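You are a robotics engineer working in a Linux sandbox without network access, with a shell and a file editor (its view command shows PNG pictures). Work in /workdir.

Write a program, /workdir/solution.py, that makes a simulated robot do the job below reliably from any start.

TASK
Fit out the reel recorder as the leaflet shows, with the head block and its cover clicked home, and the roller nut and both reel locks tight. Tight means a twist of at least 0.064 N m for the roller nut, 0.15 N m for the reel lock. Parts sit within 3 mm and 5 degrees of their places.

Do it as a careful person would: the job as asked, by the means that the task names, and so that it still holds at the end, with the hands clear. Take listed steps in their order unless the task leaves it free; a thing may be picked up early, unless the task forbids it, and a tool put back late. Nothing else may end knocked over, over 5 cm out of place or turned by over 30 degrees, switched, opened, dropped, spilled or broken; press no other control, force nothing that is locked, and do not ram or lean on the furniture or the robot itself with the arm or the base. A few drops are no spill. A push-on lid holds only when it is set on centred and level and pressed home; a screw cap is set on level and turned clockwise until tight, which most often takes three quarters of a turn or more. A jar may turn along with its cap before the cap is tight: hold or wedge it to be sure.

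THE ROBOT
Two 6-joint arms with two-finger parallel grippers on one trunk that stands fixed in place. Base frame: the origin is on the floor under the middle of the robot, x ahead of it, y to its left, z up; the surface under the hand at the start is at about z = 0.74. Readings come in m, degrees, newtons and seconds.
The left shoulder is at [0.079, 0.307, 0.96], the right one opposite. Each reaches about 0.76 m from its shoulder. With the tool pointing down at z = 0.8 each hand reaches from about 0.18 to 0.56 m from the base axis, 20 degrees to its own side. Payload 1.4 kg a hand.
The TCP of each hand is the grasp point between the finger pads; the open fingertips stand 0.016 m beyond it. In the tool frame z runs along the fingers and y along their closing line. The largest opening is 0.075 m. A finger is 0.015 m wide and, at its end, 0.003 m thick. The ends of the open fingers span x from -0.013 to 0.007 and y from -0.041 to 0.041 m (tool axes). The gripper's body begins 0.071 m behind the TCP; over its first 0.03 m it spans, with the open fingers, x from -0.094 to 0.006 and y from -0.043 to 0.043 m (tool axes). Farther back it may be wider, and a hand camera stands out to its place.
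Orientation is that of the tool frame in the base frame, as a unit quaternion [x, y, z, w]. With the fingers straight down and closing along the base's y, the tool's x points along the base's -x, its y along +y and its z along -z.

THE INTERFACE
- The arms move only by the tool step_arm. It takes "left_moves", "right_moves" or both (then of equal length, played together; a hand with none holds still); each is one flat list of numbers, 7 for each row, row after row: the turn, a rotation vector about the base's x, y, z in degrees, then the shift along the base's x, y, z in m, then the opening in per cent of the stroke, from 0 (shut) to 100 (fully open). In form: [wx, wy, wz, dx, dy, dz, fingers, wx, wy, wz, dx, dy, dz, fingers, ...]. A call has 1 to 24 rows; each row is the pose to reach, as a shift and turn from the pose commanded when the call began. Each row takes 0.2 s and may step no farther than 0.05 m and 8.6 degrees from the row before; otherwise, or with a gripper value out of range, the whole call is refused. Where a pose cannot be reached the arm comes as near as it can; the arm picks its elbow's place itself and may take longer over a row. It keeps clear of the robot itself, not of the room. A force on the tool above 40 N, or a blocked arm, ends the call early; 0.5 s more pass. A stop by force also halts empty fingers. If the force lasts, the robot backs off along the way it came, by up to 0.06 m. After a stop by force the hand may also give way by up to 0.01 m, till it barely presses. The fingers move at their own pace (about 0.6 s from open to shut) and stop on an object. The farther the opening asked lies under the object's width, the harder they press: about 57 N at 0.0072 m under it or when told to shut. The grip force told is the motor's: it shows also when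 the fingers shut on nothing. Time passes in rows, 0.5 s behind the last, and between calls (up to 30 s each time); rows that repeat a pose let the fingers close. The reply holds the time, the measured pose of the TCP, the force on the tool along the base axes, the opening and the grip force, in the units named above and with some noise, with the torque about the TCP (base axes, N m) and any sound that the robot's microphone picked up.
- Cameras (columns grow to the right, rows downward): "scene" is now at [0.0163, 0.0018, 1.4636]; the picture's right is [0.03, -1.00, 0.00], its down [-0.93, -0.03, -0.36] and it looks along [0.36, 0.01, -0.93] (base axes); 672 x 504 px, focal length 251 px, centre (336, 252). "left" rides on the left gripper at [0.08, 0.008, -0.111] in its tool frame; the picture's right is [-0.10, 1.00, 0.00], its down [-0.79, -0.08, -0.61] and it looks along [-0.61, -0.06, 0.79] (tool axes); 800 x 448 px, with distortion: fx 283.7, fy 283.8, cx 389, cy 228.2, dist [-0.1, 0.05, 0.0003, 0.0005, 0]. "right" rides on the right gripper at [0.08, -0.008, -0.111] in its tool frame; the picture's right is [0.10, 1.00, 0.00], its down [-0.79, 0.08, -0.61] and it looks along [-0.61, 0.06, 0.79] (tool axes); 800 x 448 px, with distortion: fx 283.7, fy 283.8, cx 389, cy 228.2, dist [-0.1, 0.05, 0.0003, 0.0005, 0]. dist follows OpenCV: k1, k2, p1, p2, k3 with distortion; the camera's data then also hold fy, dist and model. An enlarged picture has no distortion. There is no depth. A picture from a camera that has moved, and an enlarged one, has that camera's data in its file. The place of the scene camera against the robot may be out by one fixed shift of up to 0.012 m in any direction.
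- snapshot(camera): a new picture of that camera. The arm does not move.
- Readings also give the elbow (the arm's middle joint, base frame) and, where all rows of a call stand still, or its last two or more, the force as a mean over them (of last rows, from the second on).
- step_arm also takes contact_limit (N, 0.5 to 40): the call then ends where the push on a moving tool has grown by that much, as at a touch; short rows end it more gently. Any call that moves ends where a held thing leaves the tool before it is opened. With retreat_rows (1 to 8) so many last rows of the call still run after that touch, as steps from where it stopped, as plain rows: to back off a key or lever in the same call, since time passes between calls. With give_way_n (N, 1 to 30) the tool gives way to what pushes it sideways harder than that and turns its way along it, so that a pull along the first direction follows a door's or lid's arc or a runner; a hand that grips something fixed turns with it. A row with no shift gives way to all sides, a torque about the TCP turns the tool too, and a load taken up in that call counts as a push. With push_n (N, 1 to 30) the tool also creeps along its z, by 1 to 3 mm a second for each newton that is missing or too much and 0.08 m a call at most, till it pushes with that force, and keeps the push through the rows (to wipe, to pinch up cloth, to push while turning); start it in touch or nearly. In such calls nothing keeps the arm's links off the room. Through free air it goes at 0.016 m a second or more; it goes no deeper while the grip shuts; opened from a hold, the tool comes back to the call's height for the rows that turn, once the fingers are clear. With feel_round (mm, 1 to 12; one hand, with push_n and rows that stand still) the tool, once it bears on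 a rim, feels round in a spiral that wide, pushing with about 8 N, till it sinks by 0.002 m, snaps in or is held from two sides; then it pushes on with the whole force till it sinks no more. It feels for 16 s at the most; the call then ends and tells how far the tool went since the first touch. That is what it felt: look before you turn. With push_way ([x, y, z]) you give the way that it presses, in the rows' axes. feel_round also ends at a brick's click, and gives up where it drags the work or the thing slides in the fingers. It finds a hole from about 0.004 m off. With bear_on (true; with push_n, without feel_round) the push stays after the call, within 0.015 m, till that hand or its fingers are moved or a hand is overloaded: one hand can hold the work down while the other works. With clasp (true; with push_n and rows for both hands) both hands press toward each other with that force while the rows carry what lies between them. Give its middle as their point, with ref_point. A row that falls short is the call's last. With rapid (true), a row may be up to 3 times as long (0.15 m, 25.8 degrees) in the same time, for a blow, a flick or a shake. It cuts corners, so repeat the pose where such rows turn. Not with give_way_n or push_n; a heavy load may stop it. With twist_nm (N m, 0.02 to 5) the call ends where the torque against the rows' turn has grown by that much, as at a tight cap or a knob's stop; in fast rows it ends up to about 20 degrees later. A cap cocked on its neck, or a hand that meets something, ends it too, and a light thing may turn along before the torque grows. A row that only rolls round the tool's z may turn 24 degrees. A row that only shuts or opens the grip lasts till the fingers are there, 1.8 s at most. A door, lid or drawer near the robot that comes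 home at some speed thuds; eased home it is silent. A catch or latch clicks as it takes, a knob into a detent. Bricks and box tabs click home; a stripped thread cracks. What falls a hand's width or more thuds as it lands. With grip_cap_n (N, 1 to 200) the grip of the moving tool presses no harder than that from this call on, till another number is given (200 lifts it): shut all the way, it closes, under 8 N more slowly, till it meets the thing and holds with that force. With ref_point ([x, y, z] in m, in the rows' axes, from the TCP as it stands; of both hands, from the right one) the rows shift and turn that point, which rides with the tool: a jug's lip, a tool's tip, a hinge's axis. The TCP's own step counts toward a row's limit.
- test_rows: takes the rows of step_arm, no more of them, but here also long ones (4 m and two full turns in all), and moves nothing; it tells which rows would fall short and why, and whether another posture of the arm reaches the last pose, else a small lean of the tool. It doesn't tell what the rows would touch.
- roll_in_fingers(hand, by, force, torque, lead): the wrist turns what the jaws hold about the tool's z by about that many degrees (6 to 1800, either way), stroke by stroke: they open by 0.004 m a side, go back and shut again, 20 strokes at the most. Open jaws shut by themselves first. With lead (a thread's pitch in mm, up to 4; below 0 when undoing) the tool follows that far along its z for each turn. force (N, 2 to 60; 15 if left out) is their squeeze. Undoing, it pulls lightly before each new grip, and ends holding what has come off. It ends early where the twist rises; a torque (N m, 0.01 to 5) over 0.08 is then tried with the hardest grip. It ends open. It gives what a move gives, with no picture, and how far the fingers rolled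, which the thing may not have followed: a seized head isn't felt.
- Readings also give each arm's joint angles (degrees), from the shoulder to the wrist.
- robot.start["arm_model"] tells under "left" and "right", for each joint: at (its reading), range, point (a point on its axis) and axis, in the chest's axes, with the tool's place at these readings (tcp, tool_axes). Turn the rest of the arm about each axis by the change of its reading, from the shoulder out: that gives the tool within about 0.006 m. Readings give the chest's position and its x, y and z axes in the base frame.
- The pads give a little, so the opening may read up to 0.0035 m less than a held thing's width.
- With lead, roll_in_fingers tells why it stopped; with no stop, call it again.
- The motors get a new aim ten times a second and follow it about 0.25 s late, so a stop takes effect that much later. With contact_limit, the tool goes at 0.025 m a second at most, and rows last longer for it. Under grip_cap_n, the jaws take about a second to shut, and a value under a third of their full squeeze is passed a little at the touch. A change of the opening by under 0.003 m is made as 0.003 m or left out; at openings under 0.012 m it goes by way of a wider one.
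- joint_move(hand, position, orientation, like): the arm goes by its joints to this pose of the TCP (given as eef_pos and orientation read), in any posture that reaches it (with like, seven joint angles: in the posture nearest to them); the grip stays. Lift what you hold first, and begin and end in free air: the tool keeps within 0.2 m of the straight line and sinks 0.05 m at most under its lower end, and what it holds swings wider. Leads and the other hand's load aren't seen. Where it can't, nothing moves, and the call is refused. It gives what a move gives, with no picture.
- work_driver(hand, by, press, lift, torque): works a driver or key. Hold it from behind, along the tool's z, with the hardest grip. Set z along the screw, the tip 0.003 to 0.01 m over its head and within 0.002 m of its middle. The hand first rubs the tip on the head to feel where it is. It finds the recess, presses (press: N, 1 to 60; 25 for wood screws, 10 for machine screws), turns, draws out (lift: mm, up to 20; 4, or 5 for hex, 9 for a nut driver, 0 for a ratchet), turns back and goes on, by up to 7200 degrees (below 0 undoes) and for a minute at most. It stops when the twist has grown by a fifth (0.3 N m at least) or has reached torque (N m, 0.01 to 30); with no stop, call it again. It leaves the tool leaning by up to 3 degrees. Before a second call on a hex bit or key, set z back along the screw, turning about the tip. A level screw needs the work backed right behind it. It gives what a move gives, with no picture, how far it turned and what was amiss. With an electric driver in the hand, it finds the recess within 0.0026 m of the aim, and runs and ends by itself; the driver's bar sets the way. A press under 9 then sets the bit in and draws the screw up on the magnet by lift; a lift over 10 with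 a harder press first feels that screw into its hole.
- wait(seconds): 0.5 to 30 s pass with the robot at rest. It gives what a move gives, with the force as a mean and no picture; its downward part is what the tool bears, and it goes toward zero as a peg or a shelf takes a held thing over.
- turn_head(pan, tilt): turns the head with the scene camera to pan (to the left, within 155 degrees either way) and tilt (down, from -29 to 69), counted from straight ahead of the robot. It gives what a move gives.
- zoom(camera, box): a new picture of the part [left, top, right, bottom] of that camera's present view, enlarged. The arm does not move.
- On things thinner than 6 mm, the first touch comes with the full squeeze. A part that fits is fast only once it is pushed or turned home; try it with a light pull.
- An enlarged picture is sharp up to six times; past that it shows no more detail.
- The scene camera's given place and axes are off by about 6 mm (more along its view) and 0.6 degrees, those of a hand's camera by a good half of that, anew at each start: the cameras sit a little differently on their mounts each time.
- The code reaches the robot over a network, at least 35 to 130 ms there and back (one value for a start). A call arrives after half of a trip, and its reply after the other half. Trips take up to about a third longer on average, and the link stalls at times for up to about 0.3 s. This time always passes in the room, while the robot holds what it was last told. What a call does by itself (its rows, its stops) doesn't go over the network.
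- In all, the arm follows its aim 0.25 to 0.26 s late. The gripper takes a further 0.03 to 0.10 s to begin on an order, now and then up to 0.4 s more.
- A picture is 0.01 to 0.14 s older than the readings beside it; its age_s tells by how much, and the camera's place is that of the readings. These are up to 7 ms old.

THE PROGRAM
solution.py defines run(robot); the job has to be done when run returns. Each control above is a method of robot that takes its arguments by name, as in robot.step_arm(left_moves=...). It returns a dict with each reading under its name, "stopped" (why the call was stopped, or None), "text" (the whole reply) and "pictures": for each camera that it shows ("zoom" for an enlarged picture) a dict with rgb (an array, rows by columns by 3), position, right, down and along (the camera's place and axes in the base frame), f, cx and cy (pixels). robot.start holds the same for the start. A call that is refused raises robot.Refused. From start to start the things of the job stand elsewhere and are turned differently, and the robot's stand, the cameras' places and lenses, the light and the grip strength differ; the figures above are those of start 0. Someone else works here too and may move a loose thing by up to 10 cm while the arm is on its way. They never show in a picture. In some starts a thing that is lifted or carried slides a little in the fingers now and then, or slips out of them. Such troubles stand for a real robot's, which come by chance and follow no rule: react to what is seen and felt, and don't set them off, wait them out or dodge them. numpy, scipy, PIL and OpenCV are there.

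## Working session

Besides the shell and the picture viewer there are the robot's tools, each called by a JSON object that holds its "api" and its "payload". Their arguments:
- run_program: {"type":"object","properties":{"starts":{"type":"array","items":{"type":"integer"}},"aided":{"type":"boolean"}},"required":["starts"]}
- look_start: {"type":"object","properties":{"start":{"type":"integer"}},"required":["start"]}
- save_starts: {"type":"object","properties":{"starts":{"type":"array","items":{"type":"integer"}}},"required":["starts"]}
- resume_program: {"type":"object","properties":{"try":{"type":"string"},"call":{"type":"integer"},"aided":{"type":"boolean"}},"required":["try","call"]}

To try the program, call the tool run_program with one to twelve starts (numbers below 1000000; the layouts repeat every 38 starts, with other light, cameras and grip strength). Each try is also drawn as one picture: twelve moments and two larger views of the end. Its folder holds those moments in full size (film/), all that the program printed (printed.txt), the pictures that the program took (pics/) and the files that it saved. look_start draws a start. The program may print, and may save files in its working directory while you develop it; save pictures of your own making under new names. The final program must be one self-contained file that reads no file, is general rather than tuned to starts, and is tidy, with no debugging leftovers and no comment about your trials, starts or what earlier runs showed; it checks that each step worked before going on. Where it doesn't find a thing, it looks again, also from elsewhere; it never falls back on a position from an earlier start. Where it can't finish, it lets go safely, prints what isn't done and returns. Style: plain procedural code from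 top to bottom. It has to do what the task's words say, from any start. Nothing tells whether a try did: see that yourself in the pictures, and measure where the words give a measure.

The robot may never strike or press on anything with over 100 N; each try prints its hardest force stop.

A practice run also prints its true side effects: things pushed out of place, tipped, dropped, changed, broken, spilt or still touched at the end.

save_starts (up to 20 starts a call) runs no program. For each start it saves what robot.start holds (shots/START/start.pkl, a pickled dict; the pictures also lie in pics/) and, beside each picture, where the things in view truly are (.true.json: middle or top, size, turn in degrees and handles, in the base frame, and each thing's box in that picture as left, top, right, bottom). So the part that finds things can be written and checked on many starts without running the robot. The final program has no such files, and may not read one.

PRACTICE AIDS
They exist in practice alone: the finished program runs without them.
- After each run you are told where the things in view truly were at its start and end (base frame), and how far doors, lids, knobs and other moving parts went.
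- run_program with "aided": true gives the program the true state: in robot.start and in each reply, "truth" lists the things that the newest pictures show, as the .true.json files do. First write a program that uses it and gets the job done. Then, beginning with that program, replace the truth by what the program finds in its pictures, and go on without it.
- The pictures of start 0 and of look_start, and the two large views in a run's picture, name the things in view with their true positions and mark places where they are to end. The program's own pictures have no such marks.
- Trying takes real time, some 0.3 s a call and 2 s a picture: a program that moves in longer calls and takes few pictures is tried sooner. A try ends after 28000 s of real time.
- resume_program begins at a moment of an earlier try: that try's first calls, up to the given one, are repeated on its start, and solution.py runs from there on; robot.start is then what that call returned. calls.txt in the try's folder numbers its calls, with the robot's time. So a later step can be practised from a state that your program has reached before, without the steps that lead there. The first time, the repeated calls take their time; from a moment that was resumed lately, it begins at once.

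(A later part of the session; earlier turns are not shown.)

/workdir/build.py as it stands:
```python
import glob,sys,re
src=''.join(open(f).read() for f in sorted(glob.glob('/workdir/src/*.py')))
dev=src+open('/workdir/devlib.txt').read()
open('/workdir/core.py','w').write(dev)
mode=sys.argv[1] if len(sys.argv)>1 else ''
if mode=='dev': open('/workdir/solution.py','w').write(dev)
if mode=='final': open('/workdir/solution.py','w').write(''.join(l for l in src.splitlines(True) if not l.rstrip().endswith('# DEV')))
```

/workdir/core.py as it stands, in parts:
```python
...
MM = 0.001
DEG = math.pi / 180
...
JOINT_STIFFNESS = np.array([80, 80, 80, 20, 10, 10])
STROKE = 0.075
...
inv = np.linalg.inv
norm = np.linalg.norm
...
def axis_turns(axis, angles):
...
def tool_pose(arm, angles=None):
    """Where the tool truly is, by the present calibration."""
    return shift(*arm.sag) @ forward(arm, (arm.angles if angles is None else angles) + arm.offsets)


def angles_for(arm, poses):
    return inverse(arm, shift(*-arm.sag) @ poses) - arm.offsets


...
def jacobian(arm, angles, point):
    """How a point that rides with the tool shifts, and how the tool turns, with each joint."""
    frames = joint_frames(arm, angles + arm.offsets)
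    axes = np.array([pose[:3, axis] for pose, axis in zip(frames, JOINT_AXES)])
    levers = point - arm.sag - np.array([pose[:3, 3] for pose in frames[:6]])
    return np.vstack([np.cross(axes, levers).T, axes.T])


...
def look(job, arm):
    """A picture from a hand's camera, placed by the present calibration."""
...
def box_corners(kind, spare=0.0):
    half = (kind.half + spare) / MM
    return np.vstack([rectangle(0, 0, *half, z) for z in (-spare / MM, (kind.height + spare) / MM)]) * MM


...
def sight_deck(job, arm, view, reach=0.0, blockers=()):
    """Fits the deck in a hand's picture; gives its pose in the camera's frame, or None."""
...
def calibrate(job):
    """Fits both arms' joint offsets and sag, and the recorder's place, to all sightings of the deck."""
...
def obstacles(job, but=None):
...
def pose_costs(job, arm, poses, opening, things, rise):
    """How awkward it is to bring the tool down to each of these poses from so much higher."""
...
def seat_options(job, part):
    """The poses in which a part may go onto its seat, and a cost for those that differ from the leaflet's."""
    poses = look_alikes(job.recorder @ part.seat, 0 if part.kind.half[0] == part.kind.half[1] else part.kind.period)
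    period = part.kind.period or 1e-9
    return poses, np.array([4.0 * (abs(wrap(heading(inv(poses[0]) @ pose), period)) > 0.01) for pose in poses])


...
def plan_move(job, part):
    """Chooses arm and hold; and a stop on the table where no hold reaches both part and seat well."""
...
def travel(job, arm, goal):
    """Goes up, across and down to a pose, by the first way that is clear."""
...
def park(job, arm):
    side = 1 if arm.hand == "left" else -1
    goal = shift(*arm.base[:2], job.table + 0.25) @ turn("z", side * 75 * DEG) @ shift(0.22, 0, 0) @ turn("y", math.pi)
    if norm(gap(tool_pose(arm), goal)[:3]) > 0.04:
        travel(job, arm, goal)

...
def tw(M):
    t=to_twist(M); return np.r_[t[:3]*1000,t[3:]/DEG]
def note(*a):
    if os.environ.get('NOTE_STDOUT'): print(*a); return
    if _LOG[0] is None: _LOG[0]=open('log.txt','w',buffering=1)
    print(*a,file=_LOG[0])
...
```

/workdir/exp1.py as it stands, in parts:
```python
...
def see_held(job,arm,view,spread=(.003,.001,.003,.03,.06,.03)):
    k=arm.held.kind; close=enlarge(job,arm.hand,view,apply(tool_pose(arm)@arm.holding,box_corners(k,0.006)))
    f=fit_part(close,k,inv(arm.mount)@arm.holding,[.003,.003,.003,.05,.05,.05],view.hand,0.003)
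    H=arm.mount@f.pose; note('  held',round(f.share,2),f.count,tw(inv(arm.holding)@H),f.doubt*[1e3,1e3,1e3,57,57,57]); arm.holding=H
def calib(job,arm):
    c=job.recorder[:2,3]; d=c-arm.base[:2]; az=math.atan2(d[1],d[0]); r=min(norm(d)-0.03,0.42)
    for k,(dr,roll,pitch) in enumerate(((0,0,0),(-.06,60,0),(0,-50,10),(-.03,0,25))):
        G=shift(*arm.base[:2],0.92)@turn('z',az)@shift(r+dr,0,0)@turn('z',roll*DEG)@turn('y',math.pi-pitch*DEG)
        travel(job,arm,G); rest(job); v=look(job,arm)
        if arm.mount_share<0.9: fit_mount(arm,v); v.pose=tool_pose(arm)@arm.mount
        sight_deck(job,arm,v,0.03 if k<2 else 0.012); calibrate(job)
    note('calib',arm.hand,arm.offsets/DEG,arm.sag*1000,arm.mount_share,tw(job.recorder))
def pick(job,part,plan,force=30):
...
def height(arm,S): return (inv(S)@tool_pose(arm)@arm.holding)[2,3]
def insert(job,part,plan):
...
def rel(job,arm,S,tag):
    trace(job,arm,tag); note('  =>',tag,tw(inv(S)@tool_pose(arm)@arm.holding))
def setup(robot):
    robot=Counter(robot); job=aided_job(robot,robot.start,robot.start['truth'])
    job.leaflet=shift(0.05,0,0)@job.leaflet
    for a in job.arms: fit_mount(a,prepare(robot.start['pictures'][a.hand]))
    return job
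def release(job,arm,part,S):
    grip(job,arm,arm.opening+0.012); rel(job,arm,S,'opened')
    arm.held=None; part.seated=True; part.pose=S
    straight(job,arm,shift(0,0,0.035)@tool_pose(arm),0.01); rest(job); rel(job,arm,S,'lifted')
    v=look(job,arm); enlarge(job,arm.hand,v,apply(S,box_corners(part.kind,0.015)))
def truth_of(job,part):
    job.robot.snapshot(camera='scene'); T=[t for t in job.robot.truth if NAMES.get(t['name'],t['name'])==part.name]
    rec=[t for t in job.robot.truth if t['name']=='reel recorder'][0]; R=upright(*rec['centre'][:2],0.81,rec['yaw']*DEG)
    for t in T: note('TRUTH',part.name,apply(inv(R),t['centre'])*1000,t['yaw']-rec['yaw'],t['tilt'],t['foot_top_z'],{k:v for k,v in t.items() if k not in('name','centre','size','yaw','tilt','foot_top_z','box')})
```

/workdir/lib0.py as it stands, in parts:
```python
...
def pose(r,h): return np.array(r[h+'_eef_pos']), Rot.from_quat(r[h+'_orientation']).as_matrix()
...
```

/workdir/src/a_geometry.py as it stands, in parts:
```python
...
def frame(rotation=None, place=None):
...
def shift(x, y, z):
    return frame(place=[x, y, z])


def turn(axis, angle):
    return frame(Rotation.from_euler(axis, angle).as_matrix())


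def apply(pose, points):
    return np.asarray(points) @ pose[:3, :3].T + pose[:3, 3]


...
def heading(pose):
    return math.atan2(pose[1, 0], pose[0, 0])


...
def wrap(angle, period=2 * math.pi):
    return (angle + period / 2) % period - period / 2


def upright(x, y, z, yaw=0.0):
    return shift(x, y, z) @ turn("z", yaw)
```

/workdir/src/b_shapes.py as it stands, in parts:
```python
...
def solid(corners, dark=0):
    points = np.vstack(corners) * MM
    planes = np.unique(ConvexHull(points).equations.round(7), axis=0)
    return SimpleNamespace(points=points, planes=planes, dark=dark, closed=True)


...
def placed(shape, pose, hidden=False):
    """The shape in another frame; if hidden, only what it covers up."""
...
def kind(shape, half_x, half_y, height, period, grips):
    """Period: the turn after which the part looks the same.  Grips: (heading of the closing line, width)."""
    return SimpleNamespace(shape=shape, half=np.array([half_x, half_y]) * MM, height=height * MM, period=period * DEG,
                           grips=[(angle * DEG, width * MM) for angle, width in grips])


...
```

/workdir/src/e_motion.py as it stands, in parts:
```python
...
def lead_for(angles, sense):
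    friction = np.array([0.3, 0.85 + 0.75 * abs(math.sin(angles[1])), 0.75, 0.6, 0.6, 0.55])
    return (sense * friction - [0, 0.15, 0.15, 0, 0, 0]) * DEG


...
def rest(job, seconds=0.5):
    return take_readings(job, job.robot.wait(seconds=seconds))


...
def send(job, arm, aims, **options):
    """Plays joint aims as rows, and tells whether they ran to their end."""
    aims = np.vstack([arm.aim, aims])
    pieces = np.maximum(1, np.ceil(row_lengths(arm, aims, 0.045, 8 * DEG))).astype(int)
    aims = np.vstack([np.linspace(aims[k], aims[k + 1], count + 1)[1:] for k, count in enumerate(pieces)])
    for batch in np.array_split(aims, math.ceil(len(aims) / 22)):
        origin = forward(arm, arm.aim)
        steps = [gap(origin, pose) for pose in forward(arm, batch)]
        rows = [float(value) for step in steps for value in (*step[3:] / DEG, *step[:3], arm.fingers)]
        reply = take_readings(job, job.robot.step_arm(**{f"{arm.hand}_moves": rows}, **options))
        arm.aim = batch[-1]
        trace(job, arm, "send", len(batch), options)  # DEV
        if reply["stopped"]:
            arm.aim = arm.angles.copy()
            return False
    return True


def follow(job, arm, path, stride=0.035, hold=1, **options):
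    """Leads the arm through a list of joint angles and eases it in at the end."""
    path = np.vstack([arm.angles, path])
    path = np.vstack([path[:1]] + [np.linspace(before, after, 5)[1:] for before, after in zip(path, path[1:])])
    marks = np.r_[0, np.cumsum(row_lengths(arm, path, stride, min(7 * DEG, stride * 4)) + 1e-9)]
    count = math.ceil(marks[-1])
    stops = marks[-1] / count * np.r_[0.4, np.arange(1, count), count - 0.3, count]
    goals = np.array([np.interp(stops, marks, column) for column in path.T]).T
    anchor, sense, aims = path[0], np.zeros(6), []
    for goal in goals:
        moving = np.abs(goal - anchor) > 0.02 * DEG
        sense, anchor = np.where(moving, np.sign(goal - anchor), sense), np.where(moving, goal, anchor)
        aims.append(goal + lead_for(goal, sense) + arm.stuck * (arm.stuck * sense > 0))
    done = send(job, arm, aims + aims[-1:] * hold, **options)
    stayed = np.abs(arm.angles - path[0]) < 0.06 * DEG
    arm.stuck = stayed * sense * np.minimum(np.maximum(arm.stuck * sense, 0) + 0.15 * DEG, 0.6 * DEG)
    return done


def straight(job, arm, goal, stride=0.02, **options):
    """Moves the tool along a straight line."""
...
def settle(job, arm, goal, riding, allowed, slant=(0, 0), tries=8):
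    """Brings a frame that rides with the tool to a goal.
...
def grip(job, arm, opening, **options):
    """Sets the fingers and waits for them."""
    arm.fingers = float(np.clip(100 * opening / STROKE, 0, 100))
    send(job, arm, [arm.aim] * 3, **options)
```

View /workdir/tmp/m.png

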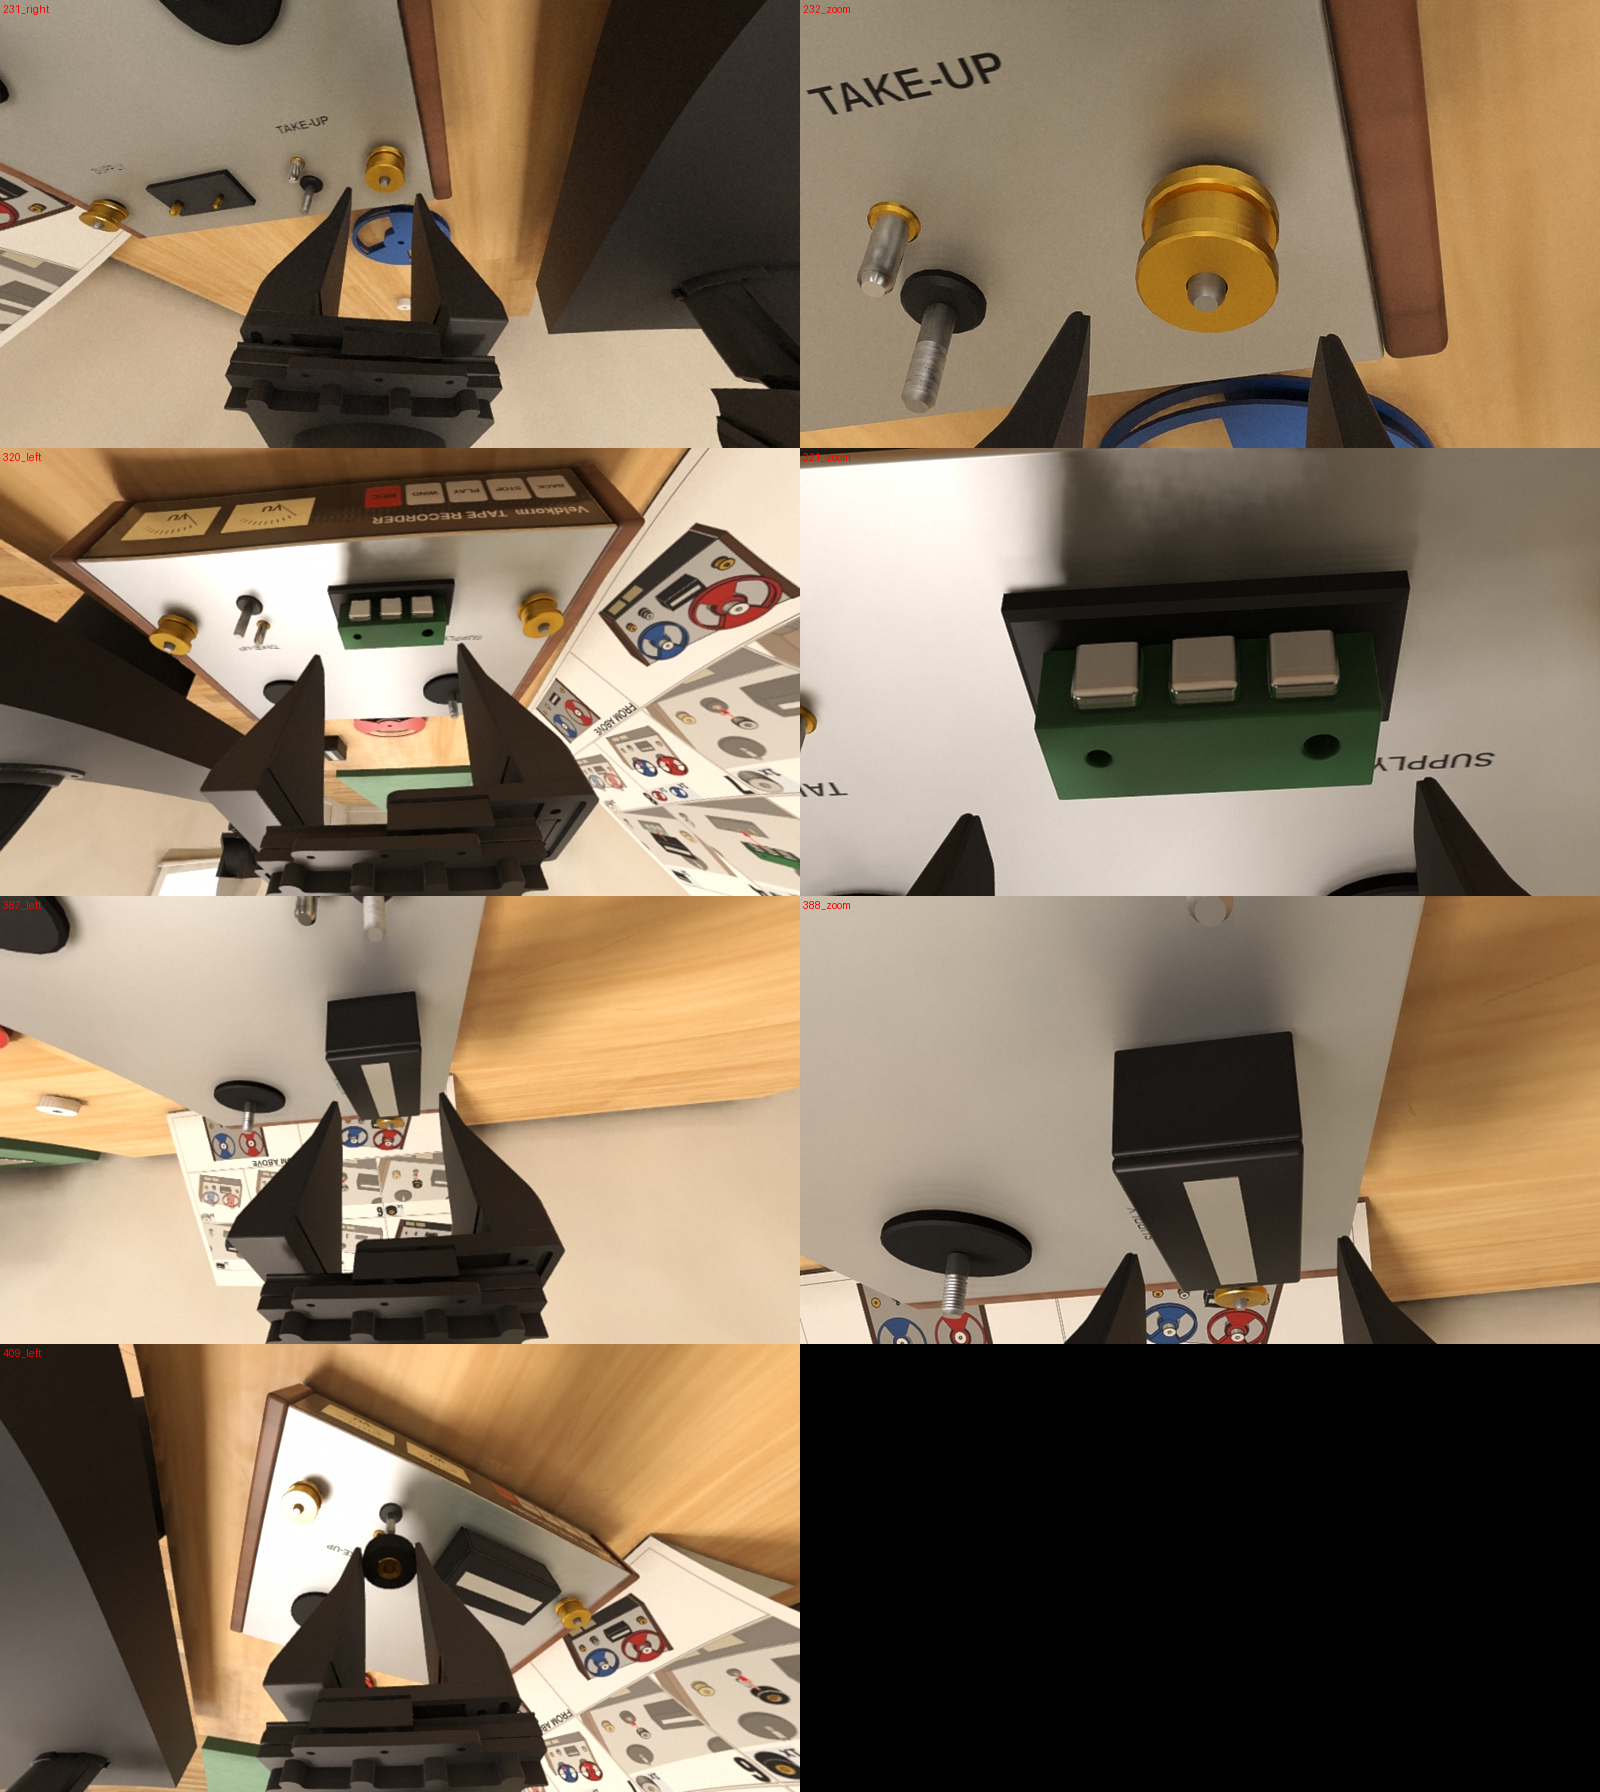

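```bash
cd /workdir && python3 - <<'E'
import re
s=open('src/e_motion.py').read()
s=s.replace('''        if reply["stopped"]:
            arm.aim = arm.angles.copy()
            return False
''','''        if reply["stopped"]:
            for each in job.arms:
                each.aim = each.angles.copy()
            return False
''')
s=s.replace('''def follow(job, arm, path, stride=0.035, hold=1, **options):
    """Leads the arm through a list of joint angles and eases it in at the end."""
''','''def bearing(arm, angles, force):
    """How far the joints' springs must be wound for the finger tips to exert a force."""
    return jacobian(arm, angles, apply(tool_pose(arm, angles), [0, 0, 0.012]))[:3].T @ force / JOINT_STIFFNESS


def follow(job, arm, path, stride=0.035, hold=1, down=0.0, **options):
    """Leads the arm through a list of joint angles and eases it in at the end, bearing down so hard."""
''')
s=s.replace('''arm.stuck * (arm.stuck * sense > 0))
''','''arm.stuck * (arm.stuck * sense > 0) + bearing(arm, goal, [0, 0, -down]))
''')
open('src/e_motion.py','w').write(s)
E
python3 build.py
cat > exp2.py <<'E'
import sys; sys.path.insert(0,'/workdir')
from exp1 import *
def part_pose(arm): return tool_pose(arm)@arm.holding
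def feel_in(job,arm,S,up,first=-0.0015,steps=7,wide=0.0025,load=3.0):
    start=arm.angles.copy(); slopes=jacobian(arm,start,part_pose(arm)[:3,3])[:3]
    across=slopes[:,0]/norm(slopes[:,0]); out=np.array([across[1],-across[0],0]); drag=0.5; touch=None
    for step in range(-1,steps):
        miss=S[:3,3]-part_pose(arm)[:3,3]; side=0 if step<0 else (-1)**step
        aim,sense=start.copy(),np.array([side,1.,0,0,0,0]); aim[[0,1,3]]=arm.angles[[0,1,3]]
        aim[0]+=abs(side)*(miss@across+side*wide)/norm(slopes[:,0])
        ahead=miss@out+first+0.0008*step
        if step>0 and ahead>0.0002:
            aim[3]+=ahead/(slopes[:,3]@out); sense[3]=np.sign(slopes[:,3]@out); aim[1]-=(aim[3]-arm.angles[3])*slopes[2,3]/slopes[2,1]
        aim+=bearing(arm,start,side*drag*across-[0,0,load])+lead_for(start,sense)
        send(job,arm,list(np.linspace(arm.aim,aim,5)[1:])+[aim])
        d=part_pose(arm)[:3,3]-S[:3,3]; note('  feel',step,'out %.1f across %.1f h %.1f drag %.1f'%(d@out*1e3,d@across*1e3,(d[2]-up)*1e3,drag))
        touch=d[2] if touch is None else touch
        if d[2]<max(up-0.004,touch-0.0025): return True
        if side: drag=float(np.clip(drag+150*(wide-side*d@across),0,4))
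    return False
def insert2(job,part,plan,bias=(0,0)):
    arm,hold=plan.arm,plan.hold
    seats,unlike=seat_options(job,part)
    c=pose_costs(job,arm,seats@hold.tool,hold.opening,obstacles(job,part),0.035)+unlike; spin=inv(job.recorder)@seats[c.argmin()]
    up=part.pin-part.seat[2,3]; yaw=(0.7 if part.name.startswith('head') else 6)*DEG
    travel(job,arm,job.recorder@spin@shift(0,0,up+0.025)@inv(arm.holding)); rest(job)
    S=see2(job,arm,part,spin,job.recorder@spin,True)
    for attempt,first in enumerate((-0.0015,-0.0035,0,-0.005)):
        straight(job,arm,S@shift(0,0,up+0.006)@inv(arm.holding),0.008); rest(job)
        S=see2(job,arm,part,spin,S); B=shift(*bias,0)@S
        E=B@shift(0,0,up); J=jacobian(arm,arm.angles,E[:3,3])[:3]; way=J[:,1]; slant=way[:2]/way[2]; out=np.array([J[1,0],-J[0,0],0])/norm(J[:,0])
        settle(job,arm,shift(*slant*0.004,0.004)@shift(*out*first)@E,arm.holding,(0.0008,0.002,1.2*DEG,yaw),slant)
        q=arm.angles.copy(); q[1]+=(height(arm,S)-up+0.001)/-way[2]; follow(job,arm,[q],0.003,hold=1); rel(job,arm,S,'dipped')
        if feel_in(job,arm,B,up,first): break
        S=see2(job,arm,part,spin,S); note('CONTACT',part.name,'too high by',(height(arm,S)-up)*1000,'call',job.robot.n)
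    else: return S,spin,False
    note('ENTERED',part.name,attempt,tw(inv(S)@part_pose(arm)))
    return S,spin,True
def see2(job,arm,part,spin,S,cal=False):
    v=look(job,arm); see_held(job,arm,v)
    D=sight_deck(job,arm,v,0,placed([solid([box_corners(part.kind,0.001)/MM],None)] if part.kind.half[0]<0.05 else part.kind.shape,inv(arm.mount)@arm.holding,True))
    if D is None: return S
    if cal: calibrate(job); v.pose=tool_pose(arm)@arm.mount
    else: job.sightings.pop()
    S=v.pose@D@spin; note('  part rel seat',tw(inv(S)@tool_pose(arm)@arm.holding)); return S
def push_home(job,arm,part,S,spin):
    P=part_pose(arm); G=upright(*P[:2,3],S[2,3],heading(S) if part.name.startswith('head') else heading(P))
    straight(job,arm,G@inv(arm.holding),0.004,down=2); rel(job,arm,S,'down')
    q=angles_for(arm,G@inv(arm.holding)); click=part.name.startswith('head')
    if click: grip(job,arm,0,grip_cap_n=200)
    for F in (8,14,20,26,32):
        b=bearing(arm,q,[0,0,-F]); aim=q+b+lead_for(q,np.clip(b*JOINT_STIFFNESS/0.3,-1,1))
        send(job,arm,list(np.linspace(arm.aim,aim,4)[1:])+[aim]*2); rel(job,arm,S,f'press {F}')
        if 'snap' in job.reply['text'] or not click and height(arm,S)<0.001: break
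    send(job,arm,list(np.linspace(arm.aim,q,4)[1:])+[q]); rel(job,arm,S,'eased')
    S=see2(job,arm,part,spin,S); note('SEATED',part.name,'call',job.robot.n,tw(inv(S)@part_pose(arm)))
    return S
def stroke_range(job,arm,part,P,tool,opening):
    psi=np.arange(-180,180,5)*DEG
    c=pose_costs(job,arm,P@axis_turns(2,psi)@tool,opening,obstacles(job,part),0.012); ok=c<12
    best=(0,0)
    for i in range(len(psi)):
        n=0
        while n<40 and ok[(i-n)%len(psi)] and (n==0 or abs(angles_for(arm,P@turn('z',psi[i]-n*5*DEG)@tool)[5]-angles_for(arm,P@turn('z',psi[i]-(n-1)*5*DEG)@tool)[5])<0.5): n+=1
        best=max(best,(n,i))
    return psi[best[1]],(best[0]-1)*5*DEG
def swing(job,arm,P,tool,a,b,drop=0,**o):
    t=np.linspace(0,1,int(abs(a-b)/(5*DEG))+2)[1:]
    poses=np.array([shift(0,0,-drop*k)@P@turn('z',a+(b-a)*k)@tool for k in t])
    return follow(job,arm,angles_for(arm,poses),0.035,**o)
def screw(job,arm,part,S,hold,twist,force,most=24):
    P=part_pose(arm); P=upright(*P[:3,3],heading(P)); tool=inv(P)@tool_pose(arm); tool=frame(hold.tool[:3,:3],tool[:3,3])
    a,span=stroke_range(job,arm,part,P,tool,part.kind.grips[0][1]+0.012); note('stroke range',a/DEG,span/DEG)
    now=wrap(0-(a-span/2))+a-span/2; total=0
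    for k in range(most):
        b=a-span; drop=part.lead*MM*(now-b)/(2*math.pi)
        done=swing(job,arm,P,tool,now,b,drop,down=2 if k<2 else 0,twist_nm=twist)
        end=b+wrap(heading(inv(P@turn('z',b))@tool_pose(arm)@inv(tool))); total+=now-end
        note('STROKE',k,done,'turned %.0f total %.0f'%((now-end)/DEG,total/DEG),tw(inv(S)@tool_pose(arm)@inv(tool))[:5],job.reply[arm.hand+'_ft_torque'],job.reply['stopped'],'heard' in job.reply['text'] and job.reply['text'].split('heard')[1][:30])
        P=shift(0,0,-part.lead*MM*(now-end)/(2*math.pi))@P
        if k%2==0 or not done: truth_of(job,part)
        if not done and now-end<15*DEG: break
        q=arm.angles.copy(); arm.fingers=100*(part.kind.grips[0][1]+0.012)/STROKE; send(job,arm,[q]*3)
        swing(job,arm,P,tool,end,a); now=a
        n=settle(job,arm,P@turn('z',a),inv(tool),(0.002,0.002,2*DEG,10*DEG))
        arm.fingers=0; send(job,arm,[arm.angles]*5,grip_cap_n=force); note('  regrip',n,tw(inv(P@turn('z',a))@tool_pose(arm)@inv(tool)),arm.opening,job.reply[arm.hand+'_grip_force'])
E
cat > solution.py <<'E'
import sys; sys.path.insert(0,'/workdir')
from exp2 import *
def run(robot):
    job=setup(robot); L,R=job.arms
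    park(job,L); calib(job,R); park(job,R); calib(job,L)
    for i in (4,5,7,9):
        part=job.parts[i]
        plan=plan_move(job,part); arm=plan.arm; note('=====',part.name,arm.hand,plan.hold.pitch/DEG,plan.cost,plan.stop is not None)
        if plan.stop is not None or plan.cost>70: continue
        pick(job,part,plan); S,spin,ok=insert2(job,part,plan)
        if part.torque:
            S=see2(job,arm,part,spin,S); truth_of(job,part); screw(job,arm,part,S,plan.hold,part.torque*1.5,25)
        else: S=push_home(job,arm,part,S,spin)
        release(job,arm,part,S); truth_of(job,part)
E
cat tmp/t2.py | head -40
```

```text
import sys,os; sys.path.insert(0,'/workdir'); os.environ['NOTE_STDOUT']='1'
from dev import *
def alltruth(i):
    T={}
    for f in glob.glob(f'/workdir/shots/{i}/pics/*.true.json'):
        for t in json.load(open(f))['things']: T[(t['name'],*t['centre'])]=t
    return list(T.values())
if __name__=='__main__':
  for i in range(20):
    s=pickle.load(open(f'shots/{i}/start.pkl','rb')); job=aided_job(None,s,alltruth(i)); o=[]; t=time.time()
    for p in job.parts:
        if p.pose is None: continue
        txt=p.name.split()[-1 if p.name[0] in 'hr' and p.name!='red reel' else 0][:3]
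        for k in range(3):
            pl=plan_move(job,p); txt+=f" {pl.arm.hand[0]}{pl.hold.pitch/DEG:.0f}:{pl.cost:.0f}"
            if pl.stop is None: break
            p.pose=pl.stop; txt+='>'
        p.pose=job.recorder@p.seat; p.seated=True; o.append(txt)
    print(i,'|'.join(o),round(time.time()-t,1))
```

```bash
cd /workdir && python3 tmp/t2.py
```

```text
0 gui l0:2|gui r18:4|blo l0:2|cov r0:2|pin l18:4|nut r0:4|red r12:3|blu l48:58|loc l0:4|loc r6:15> l0:6 7.8
1 gui l0:2|gui r30:5|blo l12:6|cov r6:2|pin l24:6|nut r42:26|red r6:3|blu l0:2|loc r0:5|loc l36:16> l0:5 4.7
2 gui l0:1|gui r0:1|blo l0:2|cov r0:2|pin l0:1|red r18:4|blu l12:3|loc l18:15|loc r24:13 4.5
3 gui l24:5|gui r0:1|blo l0:1|cov r6:3|pin l0:1|nut r18:8|red r0:3|blu l0:3|loc r0:8|loc r42:21> r0:4 3.3
4 gui l0:1|gui l0:2|blo l24:12> l0:2|cov r0:10> l0:2|pin l24:4|nut l30:46> l0:2|red l12:3|blu l0:3|loc l0:4|loc l0:7 5.6
5 gui l18:3|gui r30:5|blo l30:12> l0:2|cov l0:inf|pin l12:3|nut r0:3|red r6:13> l24:4|blu l18:4|loc l24:15|loc r24:12 10.2
6 gui r36:112|gui l0:2|blo l0:1|cov r6:2|pin l18:4|nut r0:3|red r0:2|blu l36:14|loc r0:4|loc l0:4 6.8
7 gui r30:5|gui l24:4|blo l36:9|cov r6:3|pin l24:5|nut r24:10|red r24:5|blu l0:3|loc l0:4|loc r0:13> l0:5 7.1
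8 gui r6:3|gui l18:3|blo l0:4|cov r0:1|pin l0:3|nut r0:2|red r12:4|blu l6:3|loc r0:120|loc l0:5 3.2
9 gui l0:1|gui r24:4|blo l18:11> l0:1|cov r6:2|pin l0:2|nut r0:3|red r30:7|blu l12:3|loc l24:12|loc r0:5 7.9
10 gui l6:2|gui r18:3|blo l18:5|cov l36:9|pin l0:1|nut l0:2|red r18:4|blu l0:2|loc r18:10|loc l0:4 2.8
11 gui r6:2|gui l12:3|blo l0:2|cov l0:2|pin l0:2|nut r24:11|red r24:6|blu l0:2|loc l0:5|loc l0:5 3.1
12 gui r24:64|gui l6:2|blo l0:1|cov r6:2|pin l0:2|nut r42:51> r0:2|red r24:8|blu l12:3|loc l18:11|loc l18:10 4.8
13 gui r0:1|gui l30:6|blo l0:3|cov r0:1|pin l12:3|nut r0:3|red r0:2|blu l0:2|loc l0:5|loc r0:7 1.4
14 gui l0:2|gui r0:1|blo l0:2|cov r0:2|pin l12:3|nut r30:12> r0:2|red r24:5|blu l24:6|loc l0:4|loc r0:5 3.3
15 gui r0:1|gui l12:3|blo l24:6|cov r36:7|pin l6:2|nut r24:10|red r12:3|blu l12:3|loc l0:4|loc l0:4 3.1
16 gui l0:1|gui r24:57|blo l0:2|cov r0:2|pin l0:3|nut r0:2|red r18:4|blu l6:4|loc l0:4|loc r0:6 3.1
17 gui l0:2|gui r42:10|blo l0:1|cov l0:inf|pin l6:2|nut r0:11> l0:3|red l0:2|blu l0:2|loc r6:12> l0:4|loc l42:22> l0:5 9.9
18 gui l12:3|gui r0:2|blo l12:3|cov l0:inf|pin l0:inf|nut r0:4|red r30:7|blu r36:8|loc l24:13|loc r0:6 4.2
19 gui l36:7|gui r6:2|blo l12:43|cov r30:6|pin l0:1|nut r0:5|red l0:2|blu l0:2|loc l18:10|loc r0:12> l0:5 6.3
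```

{"api": "run_program", "payload": {"starts": [10,16,8], "aided": true}}

```text
start 10: the program ran to its end; ended at 900 s after 514 calls; force stops 0; side effects: none; picture: runs/011_start10/film.png
truly, at the start (base frame, m): reel recorder middle [0.389, 0.096, 0.79], turned 176.0 degrees; guide roller middle [0.374, 0.531, 0.748], turned -148.0 degrees; guide roller middle [0.403, -0.398, 0.748], turned -100.0 degrees; rubber pinch roller middle [0.315, 0.609, 0.746], turned -177.0 degrees; red tape reel middle [0.373, -0.183, 0.746], turned -90.0 degrees; empty blue reel middle [0.324, 0.356, 0.746], turned 144.0 degrees; head block middle [0.591, 0.472, 0.749], turned -70.0 degrees; head cover middle [0.237, -0.286, 0.756], turned -92.0 degrees; roller nut middle [0.295, -0.072, 0.747], turned -143.0 degrees; reel lock middle [0.381, 0.586, 0.749], turned 150.0 degrees; reel lock middle [0.537, -0.283, 0.749], turned -54.0 degrees; recorder leaflet middle [0.698, 0.009, 0.873], turned -89.0 degrees
truly, at the end (base frame, m): reel recorder middle [0.389, 0.096, 0.79], turned 176.0 degrees; guide roller middle [0.374, 0.531, 0.748], turned -148.0 degrees; guide roller middle [0.403, -0.398, 0.748], turned -100.0 degrees; rubber pinch roller middle [0.334, 0.174, 0.82], turned 68.0 degrees; red tape reel middle [0.373, -0.183, 0.746], turned -90.0 degrees; empty blue reel middle [0.31, 0.059, 0.822], turned 9.0 degrees; head cover middle [0.237, -0.286, 0.756], turned -92.0 degrees; roller nut middle [0.335, 0.174, 0.839], turned -143.0 degrees; reel lock middle [0.311, 0.059, 0.837], turned 67.0 degrees; reel lock middle [0.537, -0.283, 0.749], turned -54.0 degrees; recorder leaflet middle [0.698, 0.009, 0.873], turned -89.0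 degrees

start 16: the program crashed; ended at 1228 s after 648 calls; force stops 1, the hardest at 48 N; side effects: none; picture: runs/011_start16/film.png
truly, at the start (base frame, m): reel recorder middle [0.35, 0.022, 0.79], turned -85.0 degrees; guide roller middle [0.343, 0.392, 0.748], turned -1.0 degrees; guide roller middle [0.557, -0.162, 0.748], turned 158.0 degrees; rubber pinch roller middle [0.548, 0.489, 0.746], turned 83.0 degrees; red tape reel middle [0.423, -0.238, 0.746], turned -76.0 degrees; empty blue reel middle [0.393, 0.282, 0.746], turned -173.0 degrees; head block middle [0.538, 0.365, 0.749], turned 42.0 degrees; head cover middle [0.354, -0.468, 0.756], turned -109.0 degrees; roller nut middle [0.454, -0.376, 0.747], turned -172.0 degrees; reel lock middle [0.267, 0.238, 0.749], turned 93.0 degrees; reel lock middle [0.21, -0.18, 0.749], turned -32.0 degrees
truly, at the end (base frame, m): reel recorder middle [0.34, 0.016, 0.79], turned -75.0 degrees; guide roller middle [0.343, 0.392, 0.748], turned -1.0 degrees; guide roller middle [0.557, -0.162, 0.748], turned 158.0 degrees; rubber pinch roller middle [0.284, -0.062, 0.82], turned 126.0 degrees; red tape reel middle [0.423, -0.238, 0.746], turned -76.0 degrees; empty blue reel middle [0.4, -0.047, 0.822], turned -97.0 degrees; head block middle [0.538, 0.365, 0.749], turned 42.0 degrees; head cover middle [0.354, -0.468, 0.756], turned -109.0 degrees; roller nut middle [0.284, -0.061, 0.833], turned -106.0 degrees; reel lock middle [0.267, 0.238, 0.749], turned 93.0 degrees; reel lock middle [0.4, -0.047, 0.837], turned 17.0 degrees; recorder leaflet middle [0.692, 0.115, 0.873], turned -90.0 degrees
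Traceback (most recent call last):
  File "solution.py", line 12, in run
    S=see2(job,arm,part,spin,S); truth_of(job,part); screw(job,arm,part,S,plan.hold,part.torque*1.5,25)
                                                     ~~~~~^^^^^^^^^^^^^^^^^^^^^^^^^^^^^^^^^^^^^^^^^^^^^
  File "/workdir/exp2.py", line 83, in screw
    q=arm.angles.copy(); arm.fingers=100*(part.kind.grips[0][1]+0.012)/STROKE; send(job,arm,[q]*3)
                                                                               ~~~~^^^^^^^^^^^^^^^
  File "/workdir/core.py", line 522, in send
    reply = take_readings(job, job.robot.step_arm(**{f"{arm.hand}_moves": rows}, **options))
                               ~~~~~~~~~~~~~~~~~~^^^^^^^^^^^^^^^^^^^^^^^^^^^^^^^^^^^^^^^^^^
  File "/workdir/core.py", line 910, in g
    s.n+=1; r=f(**k)
              ~^^^^^
Refused: row 1 steps farther than a row can; nothing moved

start 8: the program ran to its end; ended at 1712 s after 874 calls; force stops 0; side effects: none; picture: runs/011_start8/film.png
truly, at the start (base frame, m): reel recorder middle [0.32, 0.021, 0.79], turned -82.0 degrees; guide roller middle [0.567, 0.479, 0.748], turned 6.0 degrees; guide roller middle [0.205, -0.211, 0.748], turned -81.0 degrees; rubber pinch roller middle [0.568, 0.416, 0.746], turned -50.0 degrees; red tape reel middle [0.425, -0.247, 0.746], turned 179.0 degrees; empty blue reel middle [0.396, 0.359, 0.746], turned -27.0 degrees; head block middle [0.249, 0.316, 0.749], turned 155.0 degrees; head cover middle [0.298, -0.244, 0.756], turned -4.0 degrees; roller nut middle [0.41, -0.421, 0.747], turned -55.0 degrees; reel lock middle [0.297, 0.546, 0.749], turned -126.0 degrees; reel lock middle [0.576, -0.175, 0.749], turned -22.0 degrees
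truly, at the end (base frame, m): reel recorder middle [0.32, 0.021, 0.79], turned -82.0 degrees; guide roller middle [0.205, -0.211, 0.748], turned -81.0 degrees; rubber pinch roller middle [0.254, -0.049, 0.82], turned -39.0 degrees; red tape reel middle [0.425, -0.247, 0.746], turned 179.0 degrees; empty blue reel middle [0.494, -0.02, 0.778], turned -76.0 degrees; head block middle [0.249, 0.316, 0.749], turned 155.0 degrees; head cover middle [0.298, -0.244, 0.756], turned -4.0 degrees; roller nut middle [0.226, -0.044, 0.817], turned -140.0 degrees; reel lock middle [0.328, -0.055, 0.819], turned 171.0 degrees; reel lock middle [0.576, -0.175, 0.749], turned -22.0 degrees; recorder leaflet middle [0.655, 0.143, 0.873], turned -94.0 degrees
```

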